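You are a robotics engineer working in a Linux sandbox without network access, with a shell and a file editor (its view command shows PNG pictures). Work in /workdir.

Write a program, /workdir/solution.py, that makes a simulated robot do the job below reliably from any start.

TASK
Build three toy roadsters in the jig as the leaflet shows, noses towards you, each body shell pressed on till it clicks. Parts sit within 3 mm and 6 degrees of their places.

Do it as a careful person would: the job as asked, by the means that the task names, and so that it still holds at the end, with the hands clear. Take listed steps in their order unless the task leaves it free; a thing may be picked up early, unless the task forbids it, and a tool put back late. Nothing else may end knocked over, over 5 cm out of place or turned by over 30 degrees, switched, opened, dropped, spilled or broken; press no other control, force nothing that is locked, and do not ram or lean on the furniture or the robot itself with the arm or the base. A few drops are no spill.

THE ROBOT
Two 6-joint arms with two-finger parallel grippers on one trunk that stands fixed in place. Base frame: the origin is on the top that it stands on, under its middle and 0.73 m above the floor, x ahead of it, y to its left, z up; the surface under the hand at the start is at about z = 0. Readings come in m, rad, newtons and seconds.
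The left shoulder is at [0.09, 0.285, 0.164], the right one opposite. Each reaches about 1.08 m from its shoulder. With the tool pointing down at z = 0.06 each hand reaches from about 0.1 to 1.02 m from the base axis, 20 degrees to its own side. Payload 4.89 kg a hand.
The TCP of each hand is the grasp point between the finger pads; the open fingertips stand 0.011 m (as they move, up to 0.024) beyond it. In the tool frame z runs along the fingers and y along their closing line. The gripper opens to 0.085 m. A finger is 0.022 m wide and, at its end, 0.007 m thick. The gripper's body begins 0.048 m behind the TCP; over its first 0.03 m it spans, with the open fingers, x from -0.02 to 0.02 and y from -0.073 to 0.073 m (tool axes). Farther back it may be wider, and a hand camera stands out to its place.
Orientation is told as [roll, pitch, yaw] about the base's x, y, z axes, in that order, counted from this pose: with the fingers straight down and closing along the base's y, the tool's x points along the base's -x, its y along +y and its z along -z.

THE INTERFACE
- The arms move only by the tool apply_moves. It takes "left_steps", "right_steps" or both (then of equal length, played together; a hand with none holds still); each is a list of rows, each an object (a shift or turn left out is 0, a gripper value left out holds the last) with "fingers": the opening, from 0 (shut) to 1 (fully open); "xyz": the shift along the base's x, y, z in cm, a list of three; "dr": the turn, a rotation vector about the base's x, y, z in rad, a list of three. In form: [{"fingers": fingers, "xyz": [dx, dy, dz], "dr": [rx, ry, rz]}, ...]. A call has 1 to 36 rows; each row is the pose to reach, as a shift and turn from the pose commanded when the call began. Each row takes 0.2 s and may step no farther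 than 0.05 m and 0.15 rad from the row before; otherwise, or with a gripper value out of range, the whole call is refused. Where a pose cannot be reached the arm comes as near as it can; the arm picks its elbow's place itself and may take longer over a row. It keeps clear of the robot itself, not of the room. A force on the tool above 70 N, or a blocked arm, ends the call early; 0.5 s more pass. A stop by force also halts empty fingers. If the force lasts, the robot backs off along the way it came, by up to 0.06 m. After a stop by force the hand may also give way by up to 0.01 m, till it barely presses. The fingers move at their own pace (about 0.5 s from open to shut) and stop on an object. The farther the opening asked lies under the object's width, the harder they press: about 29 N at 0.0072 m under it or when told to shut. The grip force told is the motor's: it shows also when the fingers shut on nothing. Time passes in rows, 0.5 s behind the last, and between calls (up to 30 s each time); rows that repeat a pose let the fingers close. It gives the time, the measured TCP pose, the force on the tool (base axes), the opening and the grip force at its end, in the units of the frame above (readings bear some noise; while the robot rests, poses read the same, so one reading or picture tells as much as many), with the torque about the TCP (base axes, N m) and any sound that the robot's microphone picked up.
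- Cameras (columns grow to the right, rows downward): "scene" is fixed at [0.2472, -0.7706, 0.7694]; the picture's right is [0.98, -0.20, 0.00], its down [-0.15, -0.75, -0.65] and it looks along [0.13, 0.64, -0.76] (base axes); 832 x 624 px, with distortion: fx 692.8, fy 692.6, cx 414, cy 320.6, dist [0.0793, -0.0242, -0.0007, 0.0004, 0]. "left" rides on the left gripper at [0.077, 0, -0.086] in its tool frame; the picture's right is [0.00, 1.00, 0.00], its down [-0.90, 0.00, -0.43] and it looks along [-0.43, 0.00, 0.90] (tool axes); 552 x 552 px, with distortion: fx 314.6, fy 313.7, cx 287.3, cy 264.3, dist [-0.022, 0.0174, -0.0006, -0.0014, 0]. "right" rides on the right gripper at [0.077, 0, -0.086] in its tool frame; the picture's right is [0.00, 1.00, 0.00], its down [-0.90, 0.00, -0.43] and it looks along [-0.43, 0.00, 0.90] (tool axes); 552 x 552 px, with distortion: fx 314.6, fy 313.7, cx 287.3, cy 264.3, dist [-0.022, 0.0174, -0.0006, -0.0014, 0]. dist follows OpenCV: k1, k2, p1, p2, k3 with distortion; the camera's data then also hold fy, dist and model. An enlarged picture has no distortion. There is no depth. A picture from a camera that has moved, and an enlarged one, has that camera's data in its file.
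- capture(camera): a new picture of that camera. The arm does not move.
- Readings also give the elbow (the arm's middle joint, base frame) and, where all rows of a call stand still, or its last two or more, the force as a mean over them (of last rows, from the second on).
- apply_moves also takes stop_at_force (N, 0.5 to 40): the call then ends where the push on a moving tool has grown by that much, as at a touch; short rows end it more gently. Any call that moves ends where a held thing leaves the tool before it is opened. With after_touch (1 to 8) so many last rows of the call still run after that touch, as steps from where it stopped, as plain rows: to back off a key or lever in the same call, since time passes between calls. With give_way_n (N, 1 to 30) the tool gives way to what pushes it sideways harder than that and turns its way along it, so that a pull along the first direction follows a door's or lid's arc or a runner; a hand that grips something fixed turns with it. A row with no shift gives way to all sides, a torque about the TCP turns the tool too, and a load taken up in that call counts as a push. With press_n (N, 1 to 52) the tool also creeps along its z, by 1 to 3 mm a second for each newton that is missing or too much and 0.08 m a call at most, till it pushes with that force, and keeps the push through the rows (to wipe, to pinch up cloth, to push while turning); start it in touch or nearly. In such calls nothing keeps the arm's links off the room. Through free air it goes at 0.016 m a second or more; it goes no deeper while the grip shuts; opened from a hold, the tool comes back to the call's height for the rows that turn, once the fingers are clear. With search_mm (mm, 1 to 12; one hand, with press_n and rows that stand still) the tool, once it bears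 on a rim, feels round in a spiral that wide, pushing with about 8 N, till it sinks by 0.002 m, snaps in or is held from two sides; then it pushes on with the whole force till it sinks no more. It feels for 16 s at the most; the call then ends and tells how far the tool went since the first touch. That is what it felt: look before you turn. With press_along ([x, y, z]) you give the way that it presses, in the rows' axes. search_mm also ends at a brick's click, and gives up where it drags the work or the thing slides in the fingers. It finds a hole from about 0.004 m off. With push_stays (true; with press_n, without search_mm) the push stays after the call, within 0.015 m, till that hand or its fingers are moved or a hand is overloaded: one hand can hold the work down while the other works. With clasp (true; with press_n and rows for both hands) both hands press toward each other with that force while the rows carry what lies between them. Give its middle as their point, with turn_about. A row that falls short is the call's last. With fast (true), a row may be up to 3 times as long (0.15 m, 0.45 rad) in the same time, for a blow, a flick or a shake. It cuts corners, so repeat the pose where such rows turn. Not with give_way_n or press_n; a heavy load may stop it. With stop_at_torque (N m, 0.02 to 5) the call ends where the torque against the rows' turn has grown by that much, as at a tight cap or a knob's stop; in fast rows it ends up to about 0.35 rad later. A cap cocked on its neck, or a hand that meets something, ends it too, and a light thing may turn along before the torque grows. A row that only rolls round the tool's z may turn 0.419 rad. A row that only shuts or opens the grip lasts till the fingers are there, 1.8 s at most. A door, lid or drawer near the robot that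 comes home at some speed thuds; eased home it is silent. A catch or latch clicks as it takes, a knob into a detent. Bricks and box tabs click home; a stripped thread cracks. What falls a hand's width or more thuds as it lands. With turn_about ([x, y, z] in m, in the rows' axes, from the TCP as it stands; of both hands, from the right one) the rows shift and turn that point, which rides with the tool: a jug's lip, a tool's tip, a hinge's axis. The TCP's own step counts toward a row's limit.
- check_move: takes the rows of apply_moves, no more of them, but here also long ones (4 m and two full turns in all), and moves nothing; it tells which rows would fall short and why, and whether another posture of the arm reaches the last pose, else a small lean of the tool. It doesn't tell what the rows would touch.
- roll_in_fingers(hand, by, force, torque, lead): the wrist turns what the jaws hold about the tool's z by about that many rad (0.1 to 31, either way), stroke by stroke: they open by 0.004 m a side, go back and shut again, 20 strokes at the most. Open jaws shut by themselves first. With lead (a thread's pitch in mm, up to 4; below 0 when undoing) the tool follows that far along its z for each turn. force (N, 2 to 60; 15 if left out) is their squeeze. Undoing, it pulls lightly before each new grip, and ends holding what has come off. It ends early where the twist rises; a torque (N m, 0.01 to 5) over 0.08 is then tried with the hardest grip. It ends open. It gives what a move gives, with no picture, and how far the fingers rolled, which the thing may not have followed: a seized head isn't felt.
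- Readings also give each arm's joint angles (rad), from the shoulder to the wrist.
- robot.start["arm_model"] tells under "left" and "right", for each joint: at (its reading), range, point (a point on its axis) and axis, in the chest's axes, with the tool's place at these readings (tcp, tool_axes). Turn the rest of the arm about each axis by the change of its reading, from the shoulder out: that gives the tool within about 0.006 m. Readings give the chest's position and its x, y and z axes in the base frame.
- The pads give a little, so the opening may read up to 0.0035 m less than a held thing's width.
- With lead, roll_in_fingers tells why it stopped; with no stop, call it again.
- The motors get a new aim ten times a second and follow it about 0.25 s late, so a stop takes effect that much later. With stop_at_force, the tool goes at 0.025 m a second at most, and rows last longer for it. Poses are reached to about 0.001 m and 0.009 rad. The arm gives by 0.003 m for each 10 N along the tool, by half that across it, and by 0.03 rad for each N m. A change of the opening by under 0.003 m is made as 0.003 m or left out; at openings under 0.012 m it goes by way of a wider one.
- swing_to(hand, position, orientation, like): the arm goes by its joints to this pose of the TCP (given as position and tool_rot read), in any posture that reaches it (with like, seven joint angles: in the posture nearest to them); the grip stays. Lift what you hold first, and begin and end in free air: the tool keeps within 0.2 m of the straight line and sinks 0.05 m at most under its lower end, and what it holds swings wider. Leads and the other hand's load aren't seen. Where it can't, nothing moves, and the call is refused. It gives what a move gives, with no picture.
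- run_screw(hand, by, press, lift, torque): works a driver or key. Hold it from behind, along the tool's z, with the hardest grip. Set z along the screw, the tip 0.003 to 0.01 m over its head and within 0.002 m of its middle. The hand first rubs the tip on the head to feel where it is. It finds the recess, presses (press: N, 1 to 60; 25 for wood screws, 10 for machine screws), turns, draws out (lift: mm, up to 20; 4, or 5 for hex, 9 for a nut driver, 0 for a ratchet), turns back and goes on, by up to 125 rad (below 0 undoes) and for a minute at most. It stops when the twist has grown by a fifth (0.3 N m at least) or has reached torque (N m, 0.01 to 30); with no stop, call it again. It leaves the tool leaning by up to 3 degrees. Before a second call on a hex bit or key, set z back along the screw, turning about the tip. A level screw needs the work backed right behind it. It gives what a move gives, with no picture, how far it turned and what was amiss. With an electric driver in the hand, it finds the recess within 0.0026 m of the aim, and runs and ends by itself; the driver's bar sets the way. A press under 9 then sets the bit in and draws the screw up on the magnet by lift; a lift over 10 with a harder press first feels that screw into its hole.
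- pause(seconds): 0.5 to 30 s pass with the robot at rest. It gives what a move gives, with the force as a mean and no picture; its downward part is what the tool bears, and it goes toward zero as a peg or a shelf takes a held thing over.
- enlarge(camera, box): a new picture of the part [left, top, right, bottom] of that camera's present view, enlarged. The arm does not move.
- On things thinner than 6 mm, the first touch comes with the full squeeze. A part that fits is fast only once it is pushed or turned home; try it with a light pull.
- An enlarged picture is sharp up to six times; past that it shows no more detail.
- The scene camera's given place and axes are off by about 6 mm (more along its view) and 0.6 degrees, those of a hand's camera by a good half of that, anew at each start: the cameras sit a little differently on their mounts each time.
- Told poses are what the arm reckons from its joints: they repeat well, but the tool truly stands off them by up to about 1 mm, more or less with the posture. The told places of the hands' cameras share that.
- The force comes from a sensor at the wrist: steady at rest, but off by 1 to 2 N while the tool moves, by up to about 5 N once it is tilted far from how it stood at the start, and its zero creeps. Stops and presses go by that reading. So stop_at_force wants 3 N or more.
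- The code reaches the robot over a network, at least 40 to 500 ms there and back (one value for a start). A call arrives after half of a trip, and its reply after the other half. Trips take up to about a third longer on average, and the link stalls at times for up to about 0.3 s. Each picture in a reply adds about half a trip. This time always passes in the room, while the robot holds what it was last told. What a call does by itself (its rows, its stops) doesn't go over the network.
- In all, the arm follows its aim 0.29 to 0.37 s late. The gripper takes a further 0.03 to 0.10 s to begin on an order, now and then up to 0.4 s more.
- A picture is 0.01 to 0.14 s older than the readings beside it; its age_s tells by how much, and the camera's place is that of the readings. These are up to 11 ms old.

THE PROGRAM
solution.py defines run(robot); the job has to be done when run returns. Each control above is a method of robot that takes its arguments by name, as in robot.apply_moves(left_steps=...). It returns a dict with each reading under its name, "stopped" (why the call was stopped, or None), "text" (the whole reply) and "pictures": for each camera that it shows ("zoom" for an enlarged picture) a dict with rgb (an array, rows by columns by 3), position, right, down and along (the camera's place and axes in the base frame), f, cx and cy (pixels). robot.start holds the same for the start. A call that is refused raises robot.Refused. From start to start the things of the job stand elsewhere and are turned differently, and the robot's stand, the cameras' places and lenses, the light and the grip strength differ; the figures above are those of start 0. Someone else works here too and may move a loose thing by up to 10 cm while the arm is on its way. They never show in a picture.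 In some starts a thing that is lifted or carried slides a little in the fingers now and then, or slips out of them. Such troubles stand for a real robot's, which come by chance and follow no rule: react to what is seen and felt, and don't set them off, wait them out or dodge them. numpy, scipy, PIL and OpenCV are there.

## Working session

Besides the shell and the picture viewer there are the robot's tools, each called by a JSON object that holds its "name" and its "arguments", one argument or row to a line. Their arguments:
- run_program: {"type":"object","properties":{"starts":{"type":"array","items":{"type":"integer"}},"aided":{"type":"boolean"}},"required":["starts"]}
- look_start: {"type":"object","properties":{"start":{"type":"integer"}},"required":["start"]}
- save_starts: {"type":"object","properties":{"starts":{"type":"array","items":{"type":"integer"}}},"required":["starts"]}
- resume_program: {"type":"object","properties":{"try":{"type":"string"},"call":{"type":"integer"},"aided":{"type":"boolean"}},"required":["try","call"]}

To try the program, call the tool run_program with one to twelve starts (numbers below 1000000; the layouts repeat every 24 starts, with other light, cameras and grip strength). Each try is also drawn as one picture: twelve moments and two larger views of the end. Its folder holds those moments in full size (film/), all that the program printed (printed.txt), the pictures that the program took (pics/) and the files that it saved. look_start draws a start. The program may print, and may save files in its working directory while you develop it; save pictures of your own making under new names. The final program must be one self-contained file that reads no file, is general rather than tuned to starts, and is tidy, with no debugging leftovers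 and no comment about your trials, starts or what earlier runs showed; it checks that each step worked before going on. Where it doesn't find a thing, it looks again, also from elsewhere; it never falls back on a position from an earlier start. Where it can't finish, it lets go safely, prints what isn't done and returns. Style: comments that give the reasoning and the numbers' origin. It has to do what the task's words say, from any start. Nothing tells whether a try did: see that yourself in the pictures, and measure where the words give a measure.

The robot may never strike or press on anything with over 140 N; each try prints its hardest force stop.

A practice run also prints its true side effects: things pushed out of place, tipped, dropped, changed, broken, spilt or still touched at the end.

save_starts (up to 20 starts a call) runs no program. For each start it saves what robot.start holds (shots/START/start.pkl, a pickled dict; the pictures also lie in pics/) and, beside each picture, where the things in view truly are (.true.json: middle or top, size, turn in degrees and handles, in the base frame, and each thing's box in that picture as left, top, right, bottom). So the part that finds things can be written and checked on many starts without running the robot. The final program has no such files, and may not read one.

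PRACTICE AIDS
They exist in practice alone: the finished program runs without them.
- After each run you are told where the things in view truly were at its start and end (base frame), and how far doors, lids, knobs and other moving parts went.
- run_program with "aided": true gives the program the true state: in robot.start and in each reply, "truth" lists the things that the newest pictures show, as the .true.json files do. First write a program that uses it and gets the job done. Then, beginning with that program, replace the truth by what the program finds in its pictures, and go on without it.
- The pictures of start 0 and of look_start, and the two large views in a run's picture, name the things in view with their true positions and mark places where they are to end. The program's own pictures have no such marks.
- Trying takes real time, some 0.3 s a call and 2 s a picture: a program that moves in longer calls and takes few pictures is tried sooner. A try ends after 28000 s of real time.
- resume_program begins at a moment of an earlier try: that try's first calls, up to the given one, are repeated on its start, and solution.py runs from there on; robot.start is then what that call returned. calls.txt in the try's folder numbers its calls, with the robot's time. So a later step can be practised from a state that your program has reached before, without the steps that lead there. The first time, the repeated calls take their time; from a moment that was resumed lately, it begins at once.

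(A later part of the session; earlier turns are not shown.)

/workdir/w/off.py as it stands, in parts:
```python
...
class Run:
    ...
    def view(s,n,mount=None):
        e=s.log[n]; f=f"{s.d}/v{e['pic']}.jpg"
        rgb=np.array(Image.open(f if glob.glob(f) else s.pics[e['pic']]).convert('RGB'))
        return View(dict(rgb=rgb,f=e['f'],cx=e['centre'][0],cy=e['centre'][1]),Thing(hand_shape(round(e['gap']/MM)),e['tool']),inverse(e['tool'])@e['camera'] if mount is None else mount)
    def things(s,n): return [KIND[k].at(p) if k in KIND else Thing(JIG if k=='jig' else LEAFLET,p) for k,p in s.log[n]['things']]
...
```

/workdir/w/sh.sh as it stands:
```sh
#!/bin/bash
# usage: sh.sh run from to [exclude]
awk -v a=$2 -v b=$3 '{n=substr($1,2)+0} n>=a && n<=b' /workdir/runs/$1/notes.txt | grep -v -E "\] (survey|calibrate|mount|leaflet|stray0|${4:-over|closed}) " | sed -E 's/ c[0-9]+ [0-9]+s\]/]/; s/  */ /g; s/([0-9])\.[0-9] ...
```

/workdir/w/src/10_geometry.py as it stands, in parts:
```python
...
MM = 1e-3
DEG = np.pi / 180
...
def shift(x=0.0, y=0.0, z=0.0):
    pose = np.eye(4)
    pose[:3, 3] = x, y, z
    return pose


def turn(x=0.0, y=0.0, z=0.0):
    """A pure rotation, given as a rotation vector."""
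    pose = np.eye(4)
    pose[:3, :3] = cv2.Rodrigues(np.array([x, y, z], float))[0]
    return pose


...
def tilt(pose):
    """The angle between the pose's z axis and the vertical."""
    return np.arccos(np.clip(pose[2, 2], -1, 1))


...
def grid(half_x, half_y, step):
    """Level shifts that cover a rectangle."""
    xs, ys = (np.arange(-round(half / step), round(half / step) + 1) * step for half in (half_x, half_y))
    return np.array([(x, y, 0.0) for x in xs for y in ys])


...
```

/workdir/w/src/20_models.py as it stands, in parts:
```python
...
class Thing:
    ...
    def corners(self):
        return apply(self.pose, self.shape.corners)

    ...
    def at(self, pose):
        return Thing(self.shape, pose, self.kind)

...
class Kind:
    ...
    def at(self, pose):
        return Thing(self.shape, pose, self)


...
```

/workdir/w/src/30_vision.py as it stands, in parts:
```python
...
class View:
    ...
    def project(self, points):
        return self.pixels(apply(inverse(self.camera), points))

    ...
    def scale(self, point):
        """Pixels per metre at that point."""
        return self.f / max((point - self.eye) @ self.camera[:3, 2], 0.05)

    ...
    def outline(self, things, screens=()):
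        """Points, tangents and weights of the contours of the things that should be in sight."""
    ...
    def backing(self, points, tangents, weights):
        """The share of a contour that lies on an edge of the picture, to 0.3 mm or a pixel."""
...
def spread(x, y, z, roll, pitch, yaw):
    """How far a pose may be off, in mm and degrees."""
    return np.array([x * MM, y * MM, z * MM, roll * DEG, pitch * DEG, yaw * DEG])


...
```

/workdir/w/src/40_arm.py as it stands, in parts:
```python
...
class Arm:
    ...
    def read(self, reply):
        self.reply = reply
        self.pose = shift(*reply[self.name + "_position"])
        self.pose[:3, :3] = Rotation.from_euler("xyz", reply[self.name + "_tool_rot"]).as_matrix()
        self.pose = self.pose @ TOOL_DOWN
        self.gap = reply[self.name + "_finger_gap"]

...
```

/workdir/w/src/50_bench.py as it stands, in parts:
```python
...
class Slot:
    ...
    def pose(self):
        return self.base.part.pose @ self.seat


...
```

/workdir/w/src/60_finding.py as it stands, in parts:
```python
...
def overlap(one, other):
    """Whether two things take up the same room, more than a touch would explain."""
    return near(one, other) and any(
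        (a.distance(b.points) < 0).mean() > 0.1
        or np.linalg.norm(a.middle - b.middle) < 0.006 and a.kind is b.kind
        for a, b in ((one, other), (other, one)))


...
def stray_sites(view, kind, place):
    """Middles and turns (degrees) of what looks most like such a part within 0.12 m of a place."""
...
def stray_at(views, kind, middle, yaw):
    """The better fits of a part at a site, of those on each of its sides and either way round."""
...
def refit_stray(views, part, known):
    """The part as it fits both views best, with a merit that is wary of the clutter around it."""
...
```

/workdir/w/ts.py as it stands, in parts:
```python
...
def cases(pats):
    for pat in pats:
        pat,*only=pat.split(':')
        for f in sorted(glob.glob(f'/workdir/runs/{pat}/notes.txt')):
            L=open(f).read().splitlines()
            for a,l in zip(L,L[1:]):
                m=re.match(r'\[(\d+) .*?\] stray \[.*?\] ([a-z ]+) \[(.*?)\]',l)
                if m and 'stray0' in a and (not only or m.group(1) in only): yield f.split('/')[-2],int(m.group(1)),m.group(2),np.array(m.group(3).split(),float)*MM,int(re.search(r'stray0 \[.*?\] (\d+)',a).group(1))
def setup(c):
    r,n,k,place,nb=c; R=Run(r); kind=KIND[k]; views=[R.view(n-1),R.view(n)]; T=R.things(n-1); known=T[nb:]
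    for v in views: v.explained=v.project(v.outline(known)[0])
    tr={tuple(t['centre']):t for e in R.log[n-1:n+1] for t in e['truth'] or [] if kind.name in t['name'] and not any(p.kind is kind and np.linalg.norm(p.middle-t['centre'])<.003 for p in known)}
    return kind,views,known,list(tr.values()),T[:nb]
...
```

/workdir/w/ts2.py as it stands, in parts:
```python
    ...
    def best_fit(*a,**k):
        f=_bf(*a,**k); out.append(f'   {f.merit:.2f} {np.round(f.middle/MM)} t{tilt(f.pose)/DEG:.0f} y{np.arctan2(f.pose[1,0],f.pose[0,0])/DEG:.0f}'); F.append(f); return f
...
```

```bash
cd /workdir && cat w/ts2.py w/ts.py w/off.py && w/sh.sh 016_start22 20 58
```

```text
exec(open('/workdir/w/ts.py').read().rsplit("if __name",1)[0])
_bf=best_fit
def one2(c):
    global best_fit
    kind,views,known,tr,likely=setup(c); out=[f'{c[:3]} {[(t["centre"],t["yaw"]+90,t["tilt"]) for t in tr]}']; ims=[]
    def best_fit(*a,**k):
        f=_bf(*a,**k); out.append(f'   {f.merit:.2f} {np.round(f.middle/MM)} t{tilt(f.pose)/DEG:.0f} y{np.arctan2(f.pose[1,0],f.pose[0,0])/DEG:.0f}'); F.append(f); return f
    for s in stray_sites(views[0],kind,c[3]):
        if any(np.linalg.norm((s[0]-t['centre'])[:2])<.012 for t in tr):
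            F=[]; out.append(f' site {s[0]/MM} {s[1]:.0f}'); stray_at(views,kind,*s); up=max(F[0],F[4],key=MERIT)
            ims+=[draw(v,[up],f'{c[1]}')[40:360,116:436] for v in views]
            out[-8:]=[out[-8],out[-6],out[-4],out[-2]]
    return '\n'.join(out).replace('np.float64',''),ims
with multiprocessing.Pool(2) as P:
    ims=[]
    for o,i in P.imap(one2,list(cases(sys.argv[1:]))): print(o,flush=True); ims+=i
mont(ims,'/workdir/w/a.png',4,1.2)
import os; os.environ['OMP_NUM_THREADS']=os.environ['OPENBLAS_NUM_THREADS']='1'
exec(open('/workdir/w/off.py').read().split("if __name")[0])
import re,multiprocessing; cv2.setNumThreads(1)
def cases(pats):
    for pat in pats:
        pat,*only=pat.split(':')
        for f in sorted(glob.glob(f'/workdir/runs/{pat}/notes.txt')):
            L=open(f).read().splitlines()
            for a,l in zip(L,L[1:]):
                m=re.match(r'\[(\d+) .*?\] stray \[.*?\] ([a-z ]+) \[(.*?)\]',l)
                if m and 'stray0' in a and (not only or m.group(1) in only): yield f.split('/')[-2],int(m.group(1)),m.group(2),np.array(m.group(3).split(),float)*MM,int(re.search(r'stray0 \[.*?\] (\d+)',a).group(1))
def setup(c):
    r,n,k,place,nb=c; R=Run(r); kind=KIND[k]; views=[R.view(n-1),R.view(n)]; T=R.things(n-1); known=T[nb:]
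    for v in views: v.explained=v.project(v.outline(known)[0])
    tr={tuple(t['centre']):t for e in R.log[n-1:n+1] for t in e['truth'] or [] if kind.name in t['name'] and not any(p.kind is kind and np.linalg.norm(p.middle-t['centre'])<.003 for p in known)}
    return kind,views,known,list(tr.values()),T[:nb]
def one(c):
    t0=time.time(); kind,views,known,tr,likely=setup(c); place=c[3]
    g=[p for s in stray_sites(views[0],kind,place) for p in stray_at(views,kind,*s) if p.merit>.3]
    fits=[refit_stray(views,p,known) for p in g]
    def match(p,t): return np.linalg.norm(p.middle-t['centre'])<.0035 and (kind is AXLE or abs(tilt(p.pose)/DEG-t['tilt'])<8)
    fits=[p for p in fits if p.corners[:,2].min()>-3*MM and not any(overlap(p,o) for o in known)]
    out=f"{c[0][1:].replace('_start','/')}:{c[1]} {kind.name[-4:]}"
    for t in tr:
        if np.abs(t['centre']-place)[:2].max()<.12:
            m=max([p.merit for p in fits if match(p,t)],default=0); out+=f" | z{t['centre'][2]*1000:.0f} t{t['tilt']} {m:.2f}"+(' MISS' if m<SURE else '')
    f=max([p.merit for p in fits if not any(match(p,t) for t in tr) and not any(overlap(p,q) and q.merit>p.merit for q in fits)],default=0)
    return out+f" || false {f:.2f}{' FALSE' if f>SURE else ''} {time.time()-t0:.0f}s"
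if __name__=='__main__':
    with multiprocessing.Pool(os.cpu_count()) as P:
        for o in P.imap(one,list(cases(sys.argv[1:]))): print(o,flush=True)
import pickle,sys,time,glob,json
for f in sorted(glob.glob('/workdir/w/src/*.py')): exec(compile(open(f).read(),f,'exec'))
sys.path.insert(0,'/workdir/w'); from mont import mont
from PIL import Image
np.set_printoptions(suppress=True,precision=2,linewidth=200)
TOLD=shift(.077,0,-.086)@turn(y=-25.5*DEG)@turn(z=np.pi/2)
KIND={k.name:k for k in (CHASSIS,AXLE,TUB,SHELL)}
def six(p): return np.concatenate([p[:3,3]/MM,rotation_vector(p)/DEG])
def note(*a): pass
def rundir(r): return sorted(glob.glob(f'/workdir/runs/{r}'))[0]
class Run:
    def __init__(s,r):
        s.d=rundir(r); s.log=pickle.load(open(s.d+'/log.pkl','rb')); s.pics=sorted(glob.glob(s.d+'/pics/*_zoom.png'),key=lambda p:int(p.split('/')[-1].split('_')[0]))
    def view(s,n,mount=None):
        e=s.log[n]; f=f"{s.d}/v{e['pic']}.jpg"
        rgb=np.array(Image.open(f if glob.glob(f) else s.pics[e['pic']]).convert('RGB'))
        return View(dict(rgb=rgb,f=e['f'],cx=e['centre'][0],cy=e['centre'][1]),Thing(hand_shape(round(e['gap']/MM)),e['tool']),inverse(e['tool'])@e['camera'] if mount is None else mount)
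    def things(s,n): return [KIND[k].at(p) if k in KIND else Thing(JIG if k=='jig' else LEAFLET,p) for k,p in s.log[n]['things']]
def draw(v,things,label='',im=None,col=None,r=10):
    if im is None: im=v.image.astype(np.uint8)
    for i,t in enumerate(things):
        pts=v.outline([t],[o for o in things if o is not t])[0]
        for u in v.project(pts): cv2.circle(im,tuple((u*16).astype(int)),r,col or ((0,255,0) if t.kind else (0,255,255)),-1,cv2.LINE_AA,4)
    cv2.putText(im,label,(4,18),0,.6,(255,0,0),2)
    return im
if __name__=='__main__':
    R=Run(sys.argv[1]); ns=[]
    for a in sys.argv[2:]:
        ns+=list(range(int(a.split('-')[0]),int(a.split('-')[-1])+1))
    ims=[draw(R.view(n),R.things(n),f"{n} {R.log[n]['tag']}") for n in ns if n<len(R.log) and 'pic' in R.log[n]]
    c=2 if len(ims)<=4 else 3 if len(ims)<=9 else 4
    mont(ims,'/workdir/w/a.png',c,1 if c<4 else .75)
[20] held [0.76]  36.10 TRUE [292, 209, 7] y-17 t0
[21] held [0.76]  36.10 TRUE [280, -68, 63] y0 t0
[23] touch [0 0 0 0 0 0] [-0, 0, 2] False 36.10 
[24] seated [0.69, 0.84] chassis#1 [0 0 0 -1 0 0] TRUE [281, -69, 21] y0 t0
[25] grip right 0.58 pinch 0 [0 0 0] 48.00 [146 205 0 0 0 -8] 
[26] locate [0, 0] chassis [146 206 0 0 0 -7] [0 0 0 0 0 0] TRUE [146, 206, 7] y-8 t0
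[28] held [0.75]  36.10 TRUE [146, 207, 7] y-9 t0
[29] SABOTAGE chassis [283 19 82] 
[30] TROUBLE chassis#2 the chassis slipped out of the fingers 
[33] stray [0.64, 0.76] chassis [283 19 0] 0.56 [263 58 5 0 0 17] TRUE [261, 59, 13] y17 t0
[34] grip left -0.06 pinch 4 [0 0 180] 32.90 [263 58 5 0 0 17] 
[35] locate [0.81, 0.34] chassis [262 58 5 0 0 16] [-1 0 0 0 0 0] TRUE [261, 59, 13] y17 t0
[37] laid [460 30 0 0 0 16] 0.13 hand 0.16 
[40] stray [0.62, 0.65] chassis [460 30 0] 0.59 [460 29 0 -2 0 16] TRUE [459, 30, 7] y17 t0
[41] grip left 0.25 pinch 0 [0 0 0] 48.00 [460 29 0 -2 0 16] 
[42] locate [0.73, 0] chassis [460 29 0 -2 0 16] [0 0 0 0 0 0] TRUE [459, 30, 7] y17 t0
[44] held [0.77]  36.10 TRUE [459, 30, 7] y17 t0
[45] SABOTAGE chassis [416 28 82] 
[46] TROUBLE chassis#2 the chassis slipped out of the fingers 
[49] stray [0.63, 0] chassis [416 28 0] 0.60 [443 26 1 -2 0 14] TRUE [442, 27, 7] y15 t0
[50] grip left 0.13 pinch 0 [0 0 0] 48.00 [443 26 1 -2 0 14] 
[51] locate [0.72, 0] chassis [444 27 0 -1 0 14] [1 0 0 0 0 0] TRUE [442, 27, 7] y15 t0
[53] held [0.77]  36.10 TRUE [442, 28, 7] y14 t0
[54] held [0.73]  36.10 TRUE [281, 21, 63] y0 t1
[56] touch [0 0 0 0 0 0] [-1, 0, 3] False 36.10 
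[57] seated [0.67, 0.84] chassis#2 [0 0 0 -1 0 0] TRUE [281, 19, 21] y0 t0
[58] grip right 2.81 pinch 0 [18 0 179] 48.00 [203 368 0 0 0 -31] 
```

```bash
cd /workdir && python3 w/off.py 016_start22 66 67 && echo ok
```

```text
ok
```

View /workdir/w/a.png

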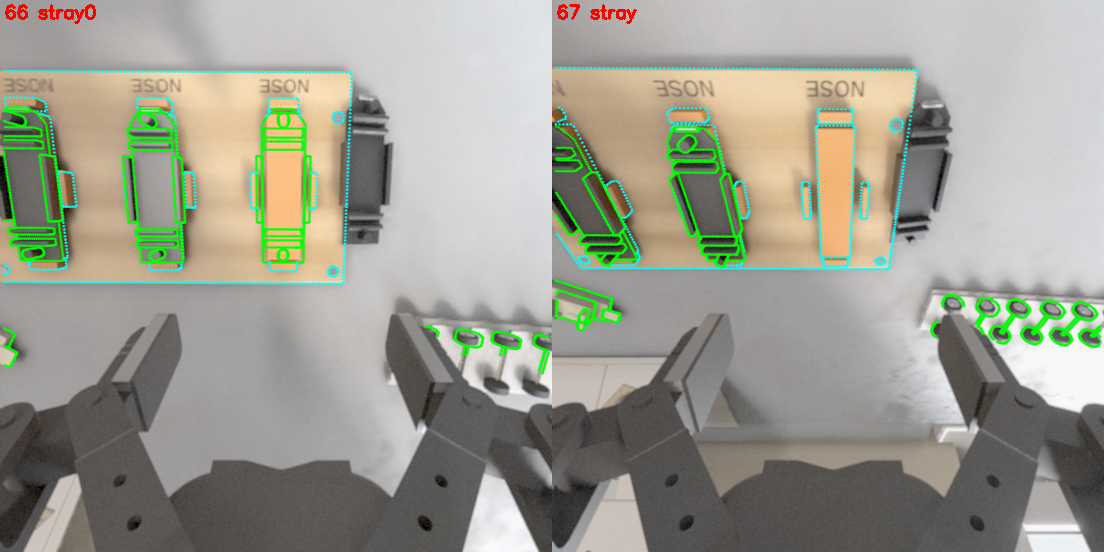

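```bash
cd /workdir && cat > w/ts4.py <<'E'
exec(open('/workdir/w/ts.py').read().rsplit("if __name",1)[0])
def one4(c):
    kind,views,known,tr,likely=setup(c); out=[f'{c[:3]} {[(t["centre"],t["yaw"]+90,t["tilt"]) for t in tr]}']
    for s in stray_sites(views[0],kind,c[3]):
        out.append(f' site {s[0]/MM} {s[1]:.0f}')
        if any(np.linalg.norm((s[0]-t['centre'])[:2])<.015 for t in tr):
            for f in stray_at(views,kind,*s):
                g=refit_stray(views,f,known)
                out.append(f'   {f.merit:.2f} {np.round(f.middle/MM)} t{tilt(f.pose)/DEG:.0f} y{np.arctan2(f.pose[1,0],f.pose[0,0])/DEG:.0f} -> {g.merit:.2f} {np.round(g.middle/MM)} t{tilt(g.pose)/DEG:.0f} low {g.corners[:,2].min()/MM:.1f} ov {[overlap(g.at(shift(z=.002)@g.pose),o) for o in known[:3]]}')
    return '\n'.join(out).replace('np.float64','')
with multiprocessing.Pool(2) as P:
    for o in P.imap(one4,list(cases(sys.argv[1:]))): print(o,flush=True)
E
python3 w/ts4.py 016_start22:67:87
```

```text
('016_start22', 67, 'chassis') [([0.27, 0.167, 0.011], 0.0, 12)]
 site [269.4 163.2  14.8] 175
   0.59 [272. 167.   1.] t171 y-180 -> 0.44 [272. 167.  -0.] t170 low -14.5 ov [False, np.False_, np.False_]
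   0.64 [271. 167.   1.] t172 y0 -> 0.50 [271. 167.   1.] t174 low -8.1 ov [False, np.False_, np.False_]
 site [287.4 160.2  14.8] 0
 site [281.4   22.2   19.51] 0
 site [281.4 109.2  14.8] 0
 site [296.4  22.2  14.8] 0
 site [248.4 163.2  14.8] 175
 site [263.4  22.2  14.8] 0
('016_start22', 87, 'chassis') [([0.27, 0.167, 0.011], 0.0, 12)]
 site [281.  108.   14.8] 0
 site [281.   18.   14.8] 0
 site [281.   -66.    19.51] 0
 site [263.  -66.   14.8] 0
 site [296.  -66.   14.8] 0
 site [257.  108.   14.8] 0
 site [266.   18.   14.8] 175
```

```bash
cd /workdir && sed -i 's/out\[-8:\]=\[out\[-8\],out\[-6\],out\[-4\],out\[-2\]\]/pass/' w/ts2.py && python3 w/ts2.py 016_start22:67
```

```text
('016_start22', 67, 'chassis') [([0.27, 0.167, 0.011], 0.0, 12)]
 site [269.4 163.2  14.8] 175
   0.44 [271. 167.   3.] t14 y177
   0.41 [271. 167.   1.] t124 y180
   0.59 [272. 167.   1.] t171 y-180
   0.37 [272. 163.  11.] t48 y177
   0.44 [272. 166.   6.] t2 y0
   0.35 [272. 165.   6.] t44 y-1
   0.64 [271. 167.   1.] t172 y0
   0.40 [271. 165.  16.] t131 y-4
```

View /workdir/w/a.png

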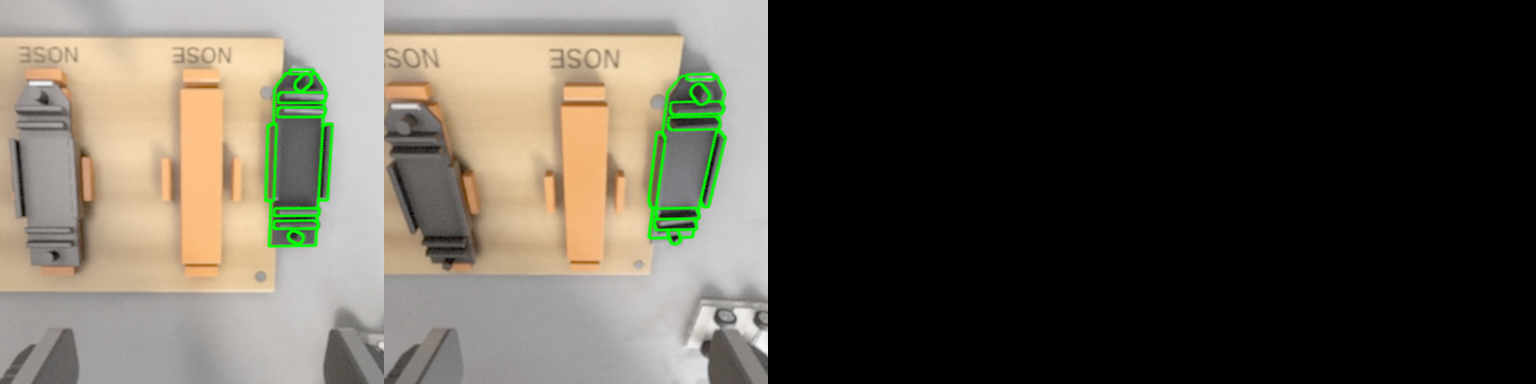

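```bash
cd /workdir && python3 w/off.py 016_start8 129 139 && grep leaflet runs/016_start8/notes.txt | cut -c1-200; w/sh.sh 016_start8 100 123 | cut -c1-150; w/sh.sh 016_start4 33 46;  w/sh.sh 016_start4 51 60
```

```text
[0 c5 6s] leaflet [0.72] (np.float64(0.6292227889704025), array([ 469.99, -244.63,    3.77,    0.49,    0.33,   -7.66])) 
[1 c8 12s] leaflet [] None 
[100] locate [0.87, 0] axle [504 251 12 0 0 108] [0 0 0 0 0 0] TRUE [506, 251, 13] y109 t3
[102] held [0]  45.60 TRUE [505, 251, 13] y109 t2
[103] SABOTAGE axle [339 134 82] 
[104] TROUBLE axle#2 the axle slipped out of the fingers 
[107] stray [0.76, 0.69] axle [339 134 0] 
[108] grip left -0.47 pinch 0 [0 0 0] 57.80 [525 189 11 0 0 108] 
[109] locate [0.86, 0.43] axle [525 190 12 0 0 108] [0 0 0 0 0 0] TRUE [526, 190, 13] y109 t3
[111] held [0]  45.60 TRUE [526, 190, 13] y109 t3
[112] held [0.94]  45.60 TRUE [248, 70, 65] y0 t3
[114] touch [0 0 1 0 0 0] [-0, 0, 0] False 45.60 
[115] seated [0.81, 0.67] axle#2 [0 0 0 0 0 0] TRUE [248, 70, 18] y0 t15
[116] grip left -0.39 pinch 0 [0 0 0] 57.80 [535 159 12 0 0 108] 
[117] locate [0.85] axle [535 159 13 0 0 108] [0 0 0 0 0 0] TRUE [537, 160, 13] y109 t3
[119] held [0.79]  45.60 TRUE [537, 160, 13] y109 t3
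[120] held [0.85]  45.60 TRUE [316, 158, 65] y0 t3
[122] touch [0 0 2 0 0 0] [-0, 0, 1] False 45.60 
[123] seated [0.88, 0] axle#3 [0 0 0 0 0 0] TRUE [315, 158, 18] y0 t15
[33] stray [0.71, 0.72] chassis [270 191 0] 0.63 [261 216 3 -2 12 166] TRUE [261, 218, 11] y-13 t10
[34] grip right 1.51 pinch 0 [0 0 0] 48.00 [261 216 3 -2 12 166] 
[35] locate [0.66, 0.14] chassis [261 217 3 0 13 166] [1 0 0 0 -1 0] TRUE [261, 218, 11] y-13 t10
[37] held [0.66]  36.00 TRUE [261, 218, 11] y-13 t10
[38] held [0.72]  36.00 TRUE [282, 69, 64] y-180 t1
[40] touch [0 0 0 0 0 0] [-1, -1, 3] False 36.00 
[41] seated [0, 0] chassis#2 [-1 0 0 0 0 0] TRUE [281, 70, 21] y-180 t0
[42] grip right 2.85 pinch 0 [18 0 179] 48.00 [180 332 0 0 0 14] 
[43] locate [0.78] chassis [178 331 0 0 0 14] [-1 0 0 0 0 0] TRUE [179, 331, 7] y14 t0
[45] held [0.86]  36.00 TRUE [179, 331, 7] y14 t0
[46] draw out [14 -21 0] 
[51] stray [0, 0.71] chassis [231 254 0] 0.73 [216 270 0 0 0 10] TRUE [216, 271, 7] y10 t0
[52] grip right 1.51 pinch 0 [0 10 0] 48.00 [216 270 0 0 0 10] 
[53] locate [0.77, 0] chassis [216 271 0 0 0 10] [0 0 0 0 0 0] TRUE [216, 271, 7] y10 t0
[55] TROUBLE chassis#3 the fingers did not get hold of the chassis as planned 
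[58] stray [0.75, 0.68] chassis [220 271 0] 0.70 [297 291 0 0 0 9] TRUE [297, 292, 7] y10 t0
[59] grip left 0.22 pinch 0 [0 10 0] 48.00 [297 291 0 0 0 9] 
[60] locate [0.77, 0] chassis [297 291 0 0 0 10] [0 0 0 0 0 0] TRUE [297, 292, 7] y10 t0
```

View /workdir/w/a.png

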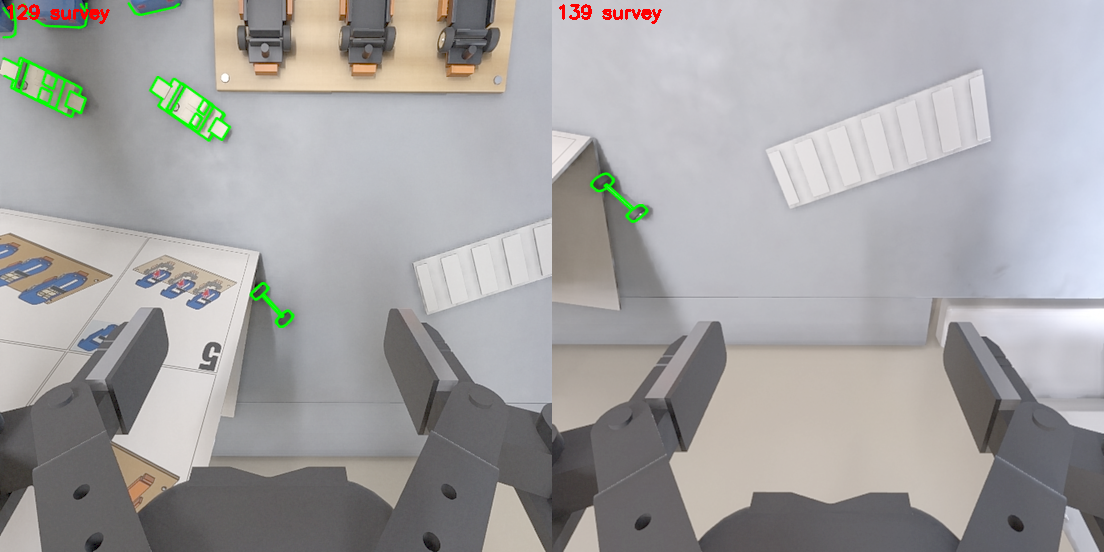

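```bash
cd /workdir && cat > w/tf.py <<'E'
import os; os.environ['OMP_NUM_THREADS']=os.environ['OPENBLAS_NUM_THREADS']='1'
exec(open('/workdir/w/off.py').read().split("if __name")[0])
import multiprocessing; cv2.setNumThreads(1)
def one(r):
    R=Run(r); out=[]
    for n,e in enumerate(R.log):
        if e['tag'] in('locate','seated') and e['things'][0][0] in('chassis','seat tub'):
            v=R.view(n); T=R.things(n); p=T[0]; sc=T[1:]
            a=best_fit([v],p,[p.pose],grid(.002,.002,MM),MM,spread(3,3,3,3,3,3),sc,2)
            fl=p.pose@turn(z=np.pi)
            b=best_fit([v],p,[fl],grid(.004,.004,MM),MM,spread(3,3,3,3,3,3),sc,2)
            ca,cb=v.outline([a],sc),v.outline([b],sc)
            if min(len(ca[0]),len(cb[0]))<10: continue
            d=cdist(v.project(ca[0]),v.project(cb[0]))/v.scale(p.middle)/MM
            ia,ib=d.min(1)>1,d.min(0)>1
            def bk(c,i):
                c=[x[i] for x in c]; c[2]=c[2]*10; return v.backing(*c)
            out.append((r,n,e['tag'],p.kind.name,a.merit,b.merit,bk(ca,ia),bk(cb,ib),ia.sum(),ib.sum()))
    return out
rs=[d.split('/')[-1] for p in sys.argv[1:] for d in sorted(glob.glob(f'/workdir/runs/{p}'))]
with multiprocessing.Pool(2) as P: A=sum(P.map(one,rs),[])
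for k in('chassis','seat tub'):
  for tag in('locate','seated'):
    B=sorted([a for a in A if a[3]==k and a[2]==tag],key=lambda a:a[4]-a[5])
    print(k,tag,len(B),'margin pct',np.percentile([a[4]-a[5] for a in B],[5,25,50,95]),'disc',np.percentile([a[6]-a[7] for a in B],[5,25,50,95]))
    for a in B[:6]: print('  ',*['%.2f'%x if isinstance(x,(float,np.floating)) else x for x in a])
E
time python3 w/tf.py '013*' '016*' '014*'
```

```text
chassis locate 117 margin pct [0.05 0.07 0.08 0.15] disc [0.59 0.71 0.76 0.89]
   016_start15 74 locate chassis 0.66 0.79 0.12 0.80 42 44
   016_start4 35 locate chassis 0.70 0.78 0.15 0.83 46 39
   014_start13 34 locate chassis 0.70 0.66 0.70 0.01 35 37
   013_start16 46 locate chassis 0.75 0.70 0.80 0.08 34 30
   016_start18 50 locate chassis 0.78 0.73 0.82 0.20 33 39
   016_start12 35 locate chassis 0.74 0.69 0.77 0.02 36 34
chassis seated 58 margin pct [0.04 0.06 0.07 0.09] disc [0.54 0.65 0.73 0.9 ]
   016_start4 41 seated chassis 0.71 0.76 0.21 0.85 41 38
   013_start19 33 seated chassis 0.72 0.70 0.82 0.15 26 32
   016_start18 88 seated chassis 0.71 0.68 0.70 0.20 30 31
   016_start12 59 seated chassis 0.69 0.65 0.66 0.02 29 29
   013_start11 32 seated chassis 0.78 0.74 0.75 0.22 38 39
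   013_start19 41 seated chassis 0.75 0.71 0.86 0.26 23 23
seat tub locate 87 margin pct [-0.    0.17  0.2   0.27] disc [0.   0.45 0.55 0.73]
   014_start12 162 locate seat tub 0.50 0.61 0.48 0.61 154 153
   013_start20 116 locate seat tub 0.56 0.57 0.00 0.00 0 0
   013_start20 118 locate seat tub 0.57 0.57 0.00 0.00 0 0
   014_start12 169 locate seat tub 0.51 0.51 0.43 0.47 133 137
   013_start20 120 locate seat tub 0.71 0.71 0.00 0.00 0 0
   016_start18 155 locate seat tub 0.96 0.96 0.00 0.00 0 0
seat tub seated 45 margin pct [0.12 0.16 0.18 0.22] disc [0.3  0.35 0.39 0.53]
   013_start19 97 seated seat tub 0.72 0.62 0.54 0.31 97 103
   013_start19 105 seated seat tub 0.78 0.68 0.68 0.29 76 66
   016_start10 123 seated seat tub 0.72 0.61 0.49 0.15 65 76
   016_start4 158 seated seat tub 0.75 0.63 0.39 0.15 66 76
   013_start1 122 seated seat tub 0.82 0.68 0.57 0.19 64 59
   016_start17 138 seated seat tub 0.74 0.60 0.46 0.16 66 79
real	0m28.551s
user	0m51.176s
sys	0m1.048s
```

```bash
cd /workdir && cat w/ed.py && grep -n 'TROUBLE' runs/016_start12/notes.txt runs/016_start18/notes.txt runs/016_start15/notes.txt| cut -c1-170
```

```text
def sub(f,a,b,n=1):
    import glob
    p=glob.glob('/workdir/w/src/'+f+'*')[0]; s=open(p).read(); assert a in s,(f,a); open(p,'w').write(s.replace(a,b,n))
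def cut(f,a,b,new):
    import glob
    p=glob.glob('/workdir/w/src/'+f+'*')[0]; s=open(p).read(); i=s.index(a); j=len(s) if b is None else s.index(b,i); open(p,'w').write(s[:i]+new+s[j:])
runs/016_start12/notes.txt:31:[30 c78 181s] TROUBLE  chassis of roadster 2 the chassis slipped out of the fingers 
runs/016_start12/notes.txt:40:[39 c99 248s] TROUBLE  chassis of roadster 2 the chassis slipped out of the fingers 
runs/016_start12/notes.txt:114:[113 c247 524s] TROUBLE  seat tub of roadster 1 the seat tub slipped out of the fingers 
runs/016_start12/notes.txt:131:[130 c281 608s] TROUBLE  seat tub of roadster 2 the seat tub slipped out of the fingers 
runs/016_start12/notes.txt:137:[136 c296 662s] TROUBLE  seat tub of roadster 2 the fingers met something beside the seat tub 
runs/016_start12/notes.txt:143:[142 c311 715s] TROUBLE  seat tub of roadster 2 the fingers met something beside the seat tub 
runs/016_start12/notes.txt:183:[182 c392 904s] TROUBLE  body shell of roadster 2 the body shell is not where it was seen 
runs/016_start18/notes.txt:23:[22 c63 188s] TROUBLE  chassis of roadster 1 the chassis slipped out of the fingers 
runs/016_start18/notes.txt:29:[28 c75 249s] TROUBLE  chassis of roadster 1 the chassis is not where it was seen 
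runs/016_start18/notes.txt:38:[37 c94 324s] TROUBLE  chassis of roadster 1 the chassis slipped out of the fingers 
runs/016_start18/notes.txt:46:[45 c112 397s] TROUBLE  chassis of roadster 1 the fingers did not get hold of the chassis as planned 
runs/016_start18/notes.txt:151:[150 c328 912s] TROUBLE  seat tub of roadster 2 the seat tub slipped out of the fingers 
runs/016_start18/notes.txt:193:[192 c415 1162s] TROUBLE  body shell of roadster 2 the body shell slipped out of the fingers 
runs/016_start18/notes.txt:211:[210 c451 1282s] TROUBLE  body shell of roadster 3 the body shell is not where it was seen 
runs/016_start15/notes.txt:23:[22 c61 158s] TROUBLE  chassis of roadster 1 the chassis slipped out of the fingers 
runs/016_start15/notes.txt:40:[39 c97 247s] TROUBLE  chassis of roadster 2 the chassis slipped out of the fingers 
runs/016_start15/notes.txt:139:[138 c327 908s] TROUBLE  seat tub of roadster 1 the seat tub slipped out of the fingers 
runs/016_start15/notes.txt:148:[147 c346 972s] TROUBLE  seat tub of roadster 1 the seat tub slipped out of the fingers 
```

```bash
cd /workdir && w/sh.sh 016_start12 129 152 none; w/sh.sh 016_start18 23 33; w/sh.sh 016_start18 38 50 none; python3 w/off.py 016_start12 135 141 147 181
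```

```text
[129] SABOTAGE tub [282 -30 88] 
[130] TROUBLE tub#2 the tub slipped out of the fingers 
[133] stray [0.72, 0.71] tub [282 -30 0] 0.77 [290 -70 19 90 0 0] TRUE [290, -82, 20] y-179 t90
[134] grip right 1.13 pinch 2 [0 0 0] 23.50 [290 -70 19 90 0 0] 
[135] locate [0.59, 0.52] tub [291 -69 17 93 0 0] [1 -1 0 3 0 0] TRUE [290, -82, 20] y-179 t90
[136] TROUBLE tub#2 the fingers met something beside the tub 
[139] stray [0.68, 0.74] tub [292 -83 0] 0.75 [290 -67 19 92 0 3] TRUE [290, -81, 20] y-178 t93
[140] grip right 0.70 pinch 2 [0 0 0] 26.50 [290 -67 19 92 0 3] 
[141] locate [0.78, 0.83] tub [289 -68 20 91 1 1] [0 0 0 0 0 -2] TRUE [290, -81, 20] y-178 t93
[142] TROUBLE tub#2 the fingers met something beside the tub 
[145] stray [0.77, 0.72] tub [291 -79 0] 0.78 [290 -67 19 89 1 1] TRUE [290, -80, 20] y-178 t90
[146] grip right -0.58 pinch 2 [0 0 0] 30.50 [290 -67 19 89 1 1] 
[147] locate [0.79, 0.65] tub [290 -67 19 89 1 1] [0 0 0 0 0 0] TRUE [290, -80, 20] y-178 t90
[148] closed 20.70 [0 0 0 0 0 0] [-0, -0, 0] 23.60 
[149] laid [430 -30 12 29 0 1] 29.90 hand 60.10 
[152] stray [0.77, 0.78] tub [430 -30 0] 0.78 [430 -26 0 0 0 4] TRUE [431, -27, 13] y4 t0
[25] stray [0, 0.82] chassis [281 -118 0] 0.53 [269 -86 20 -177 0 0] TRUE [269, -86, 13] y-180 t180
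[26] grip right 4.82 pinch 1 [0 42 0] 48.00 [269 -86 20 -177 0 0] 
[27] locate [0.55, 0.68] chassis [269 -86 19 -175 0 3] [0 0 1 2 -1 0] TRUE [269, -86, 13] y-180 t180
[28] TROUBLE chassis#1 the chassis is not where it was seen 
[31] stray [0.83, 0.61] chassis [287 -89 0] 
[32] grip right 0.05 pinch 0 [0 0 0] 48.00 [257 243 0 0 0 3] 
[33] locate [0.84, 0.29] chassis [257 243 0 0 0 3] [0 0 0 0 0 0] TRUE [256, 244, 7] y3 t0
[40] stray [0.74, 0.78] chassis [281 -118 0] 0.70 [281 -121 14 -4 0 2] TRUE [281, -121, 22] y2 t3
[41] grip right -0.19 pinch 0 [0 0 0] 48.00 [281 -121 14 -4 0 2] 
[42] locate [0.75, 0] chassis [282 -121 14 -2 0 2] [0 0 0 1 0 0] TRUE [281, -121, 22] y2 t3
[43] closed 36.40 [0 0 -2 0 0 0] [-0, -0, 6] 27.30 
[44] held [0.51] SLID 0.00 [0 0 0 0 0 0] 0.50 [0 0 0 0 -2 0] 36.40 TRUE [281, -122, 22] y2 t3
[45] TROUBLE chassis#1 the fingers did not get hold of the chassis as planned 
[48] stray [0.71, 0.79] chassis [281 -118 0] 0.67 [281 -122 14 -3 0 1] TRUE [281, -122, 22] y2 t3
[49] grip right -0.02 pinch 4 [0 0 180] 32.90 [281 -122 14 -3 0 1] 
[50] locate [0.78, 0] chassis [281 -122 14 -2 0 1] [0 0 0 1 0 0] TRUE [281, -122, 22] y2 t3
```

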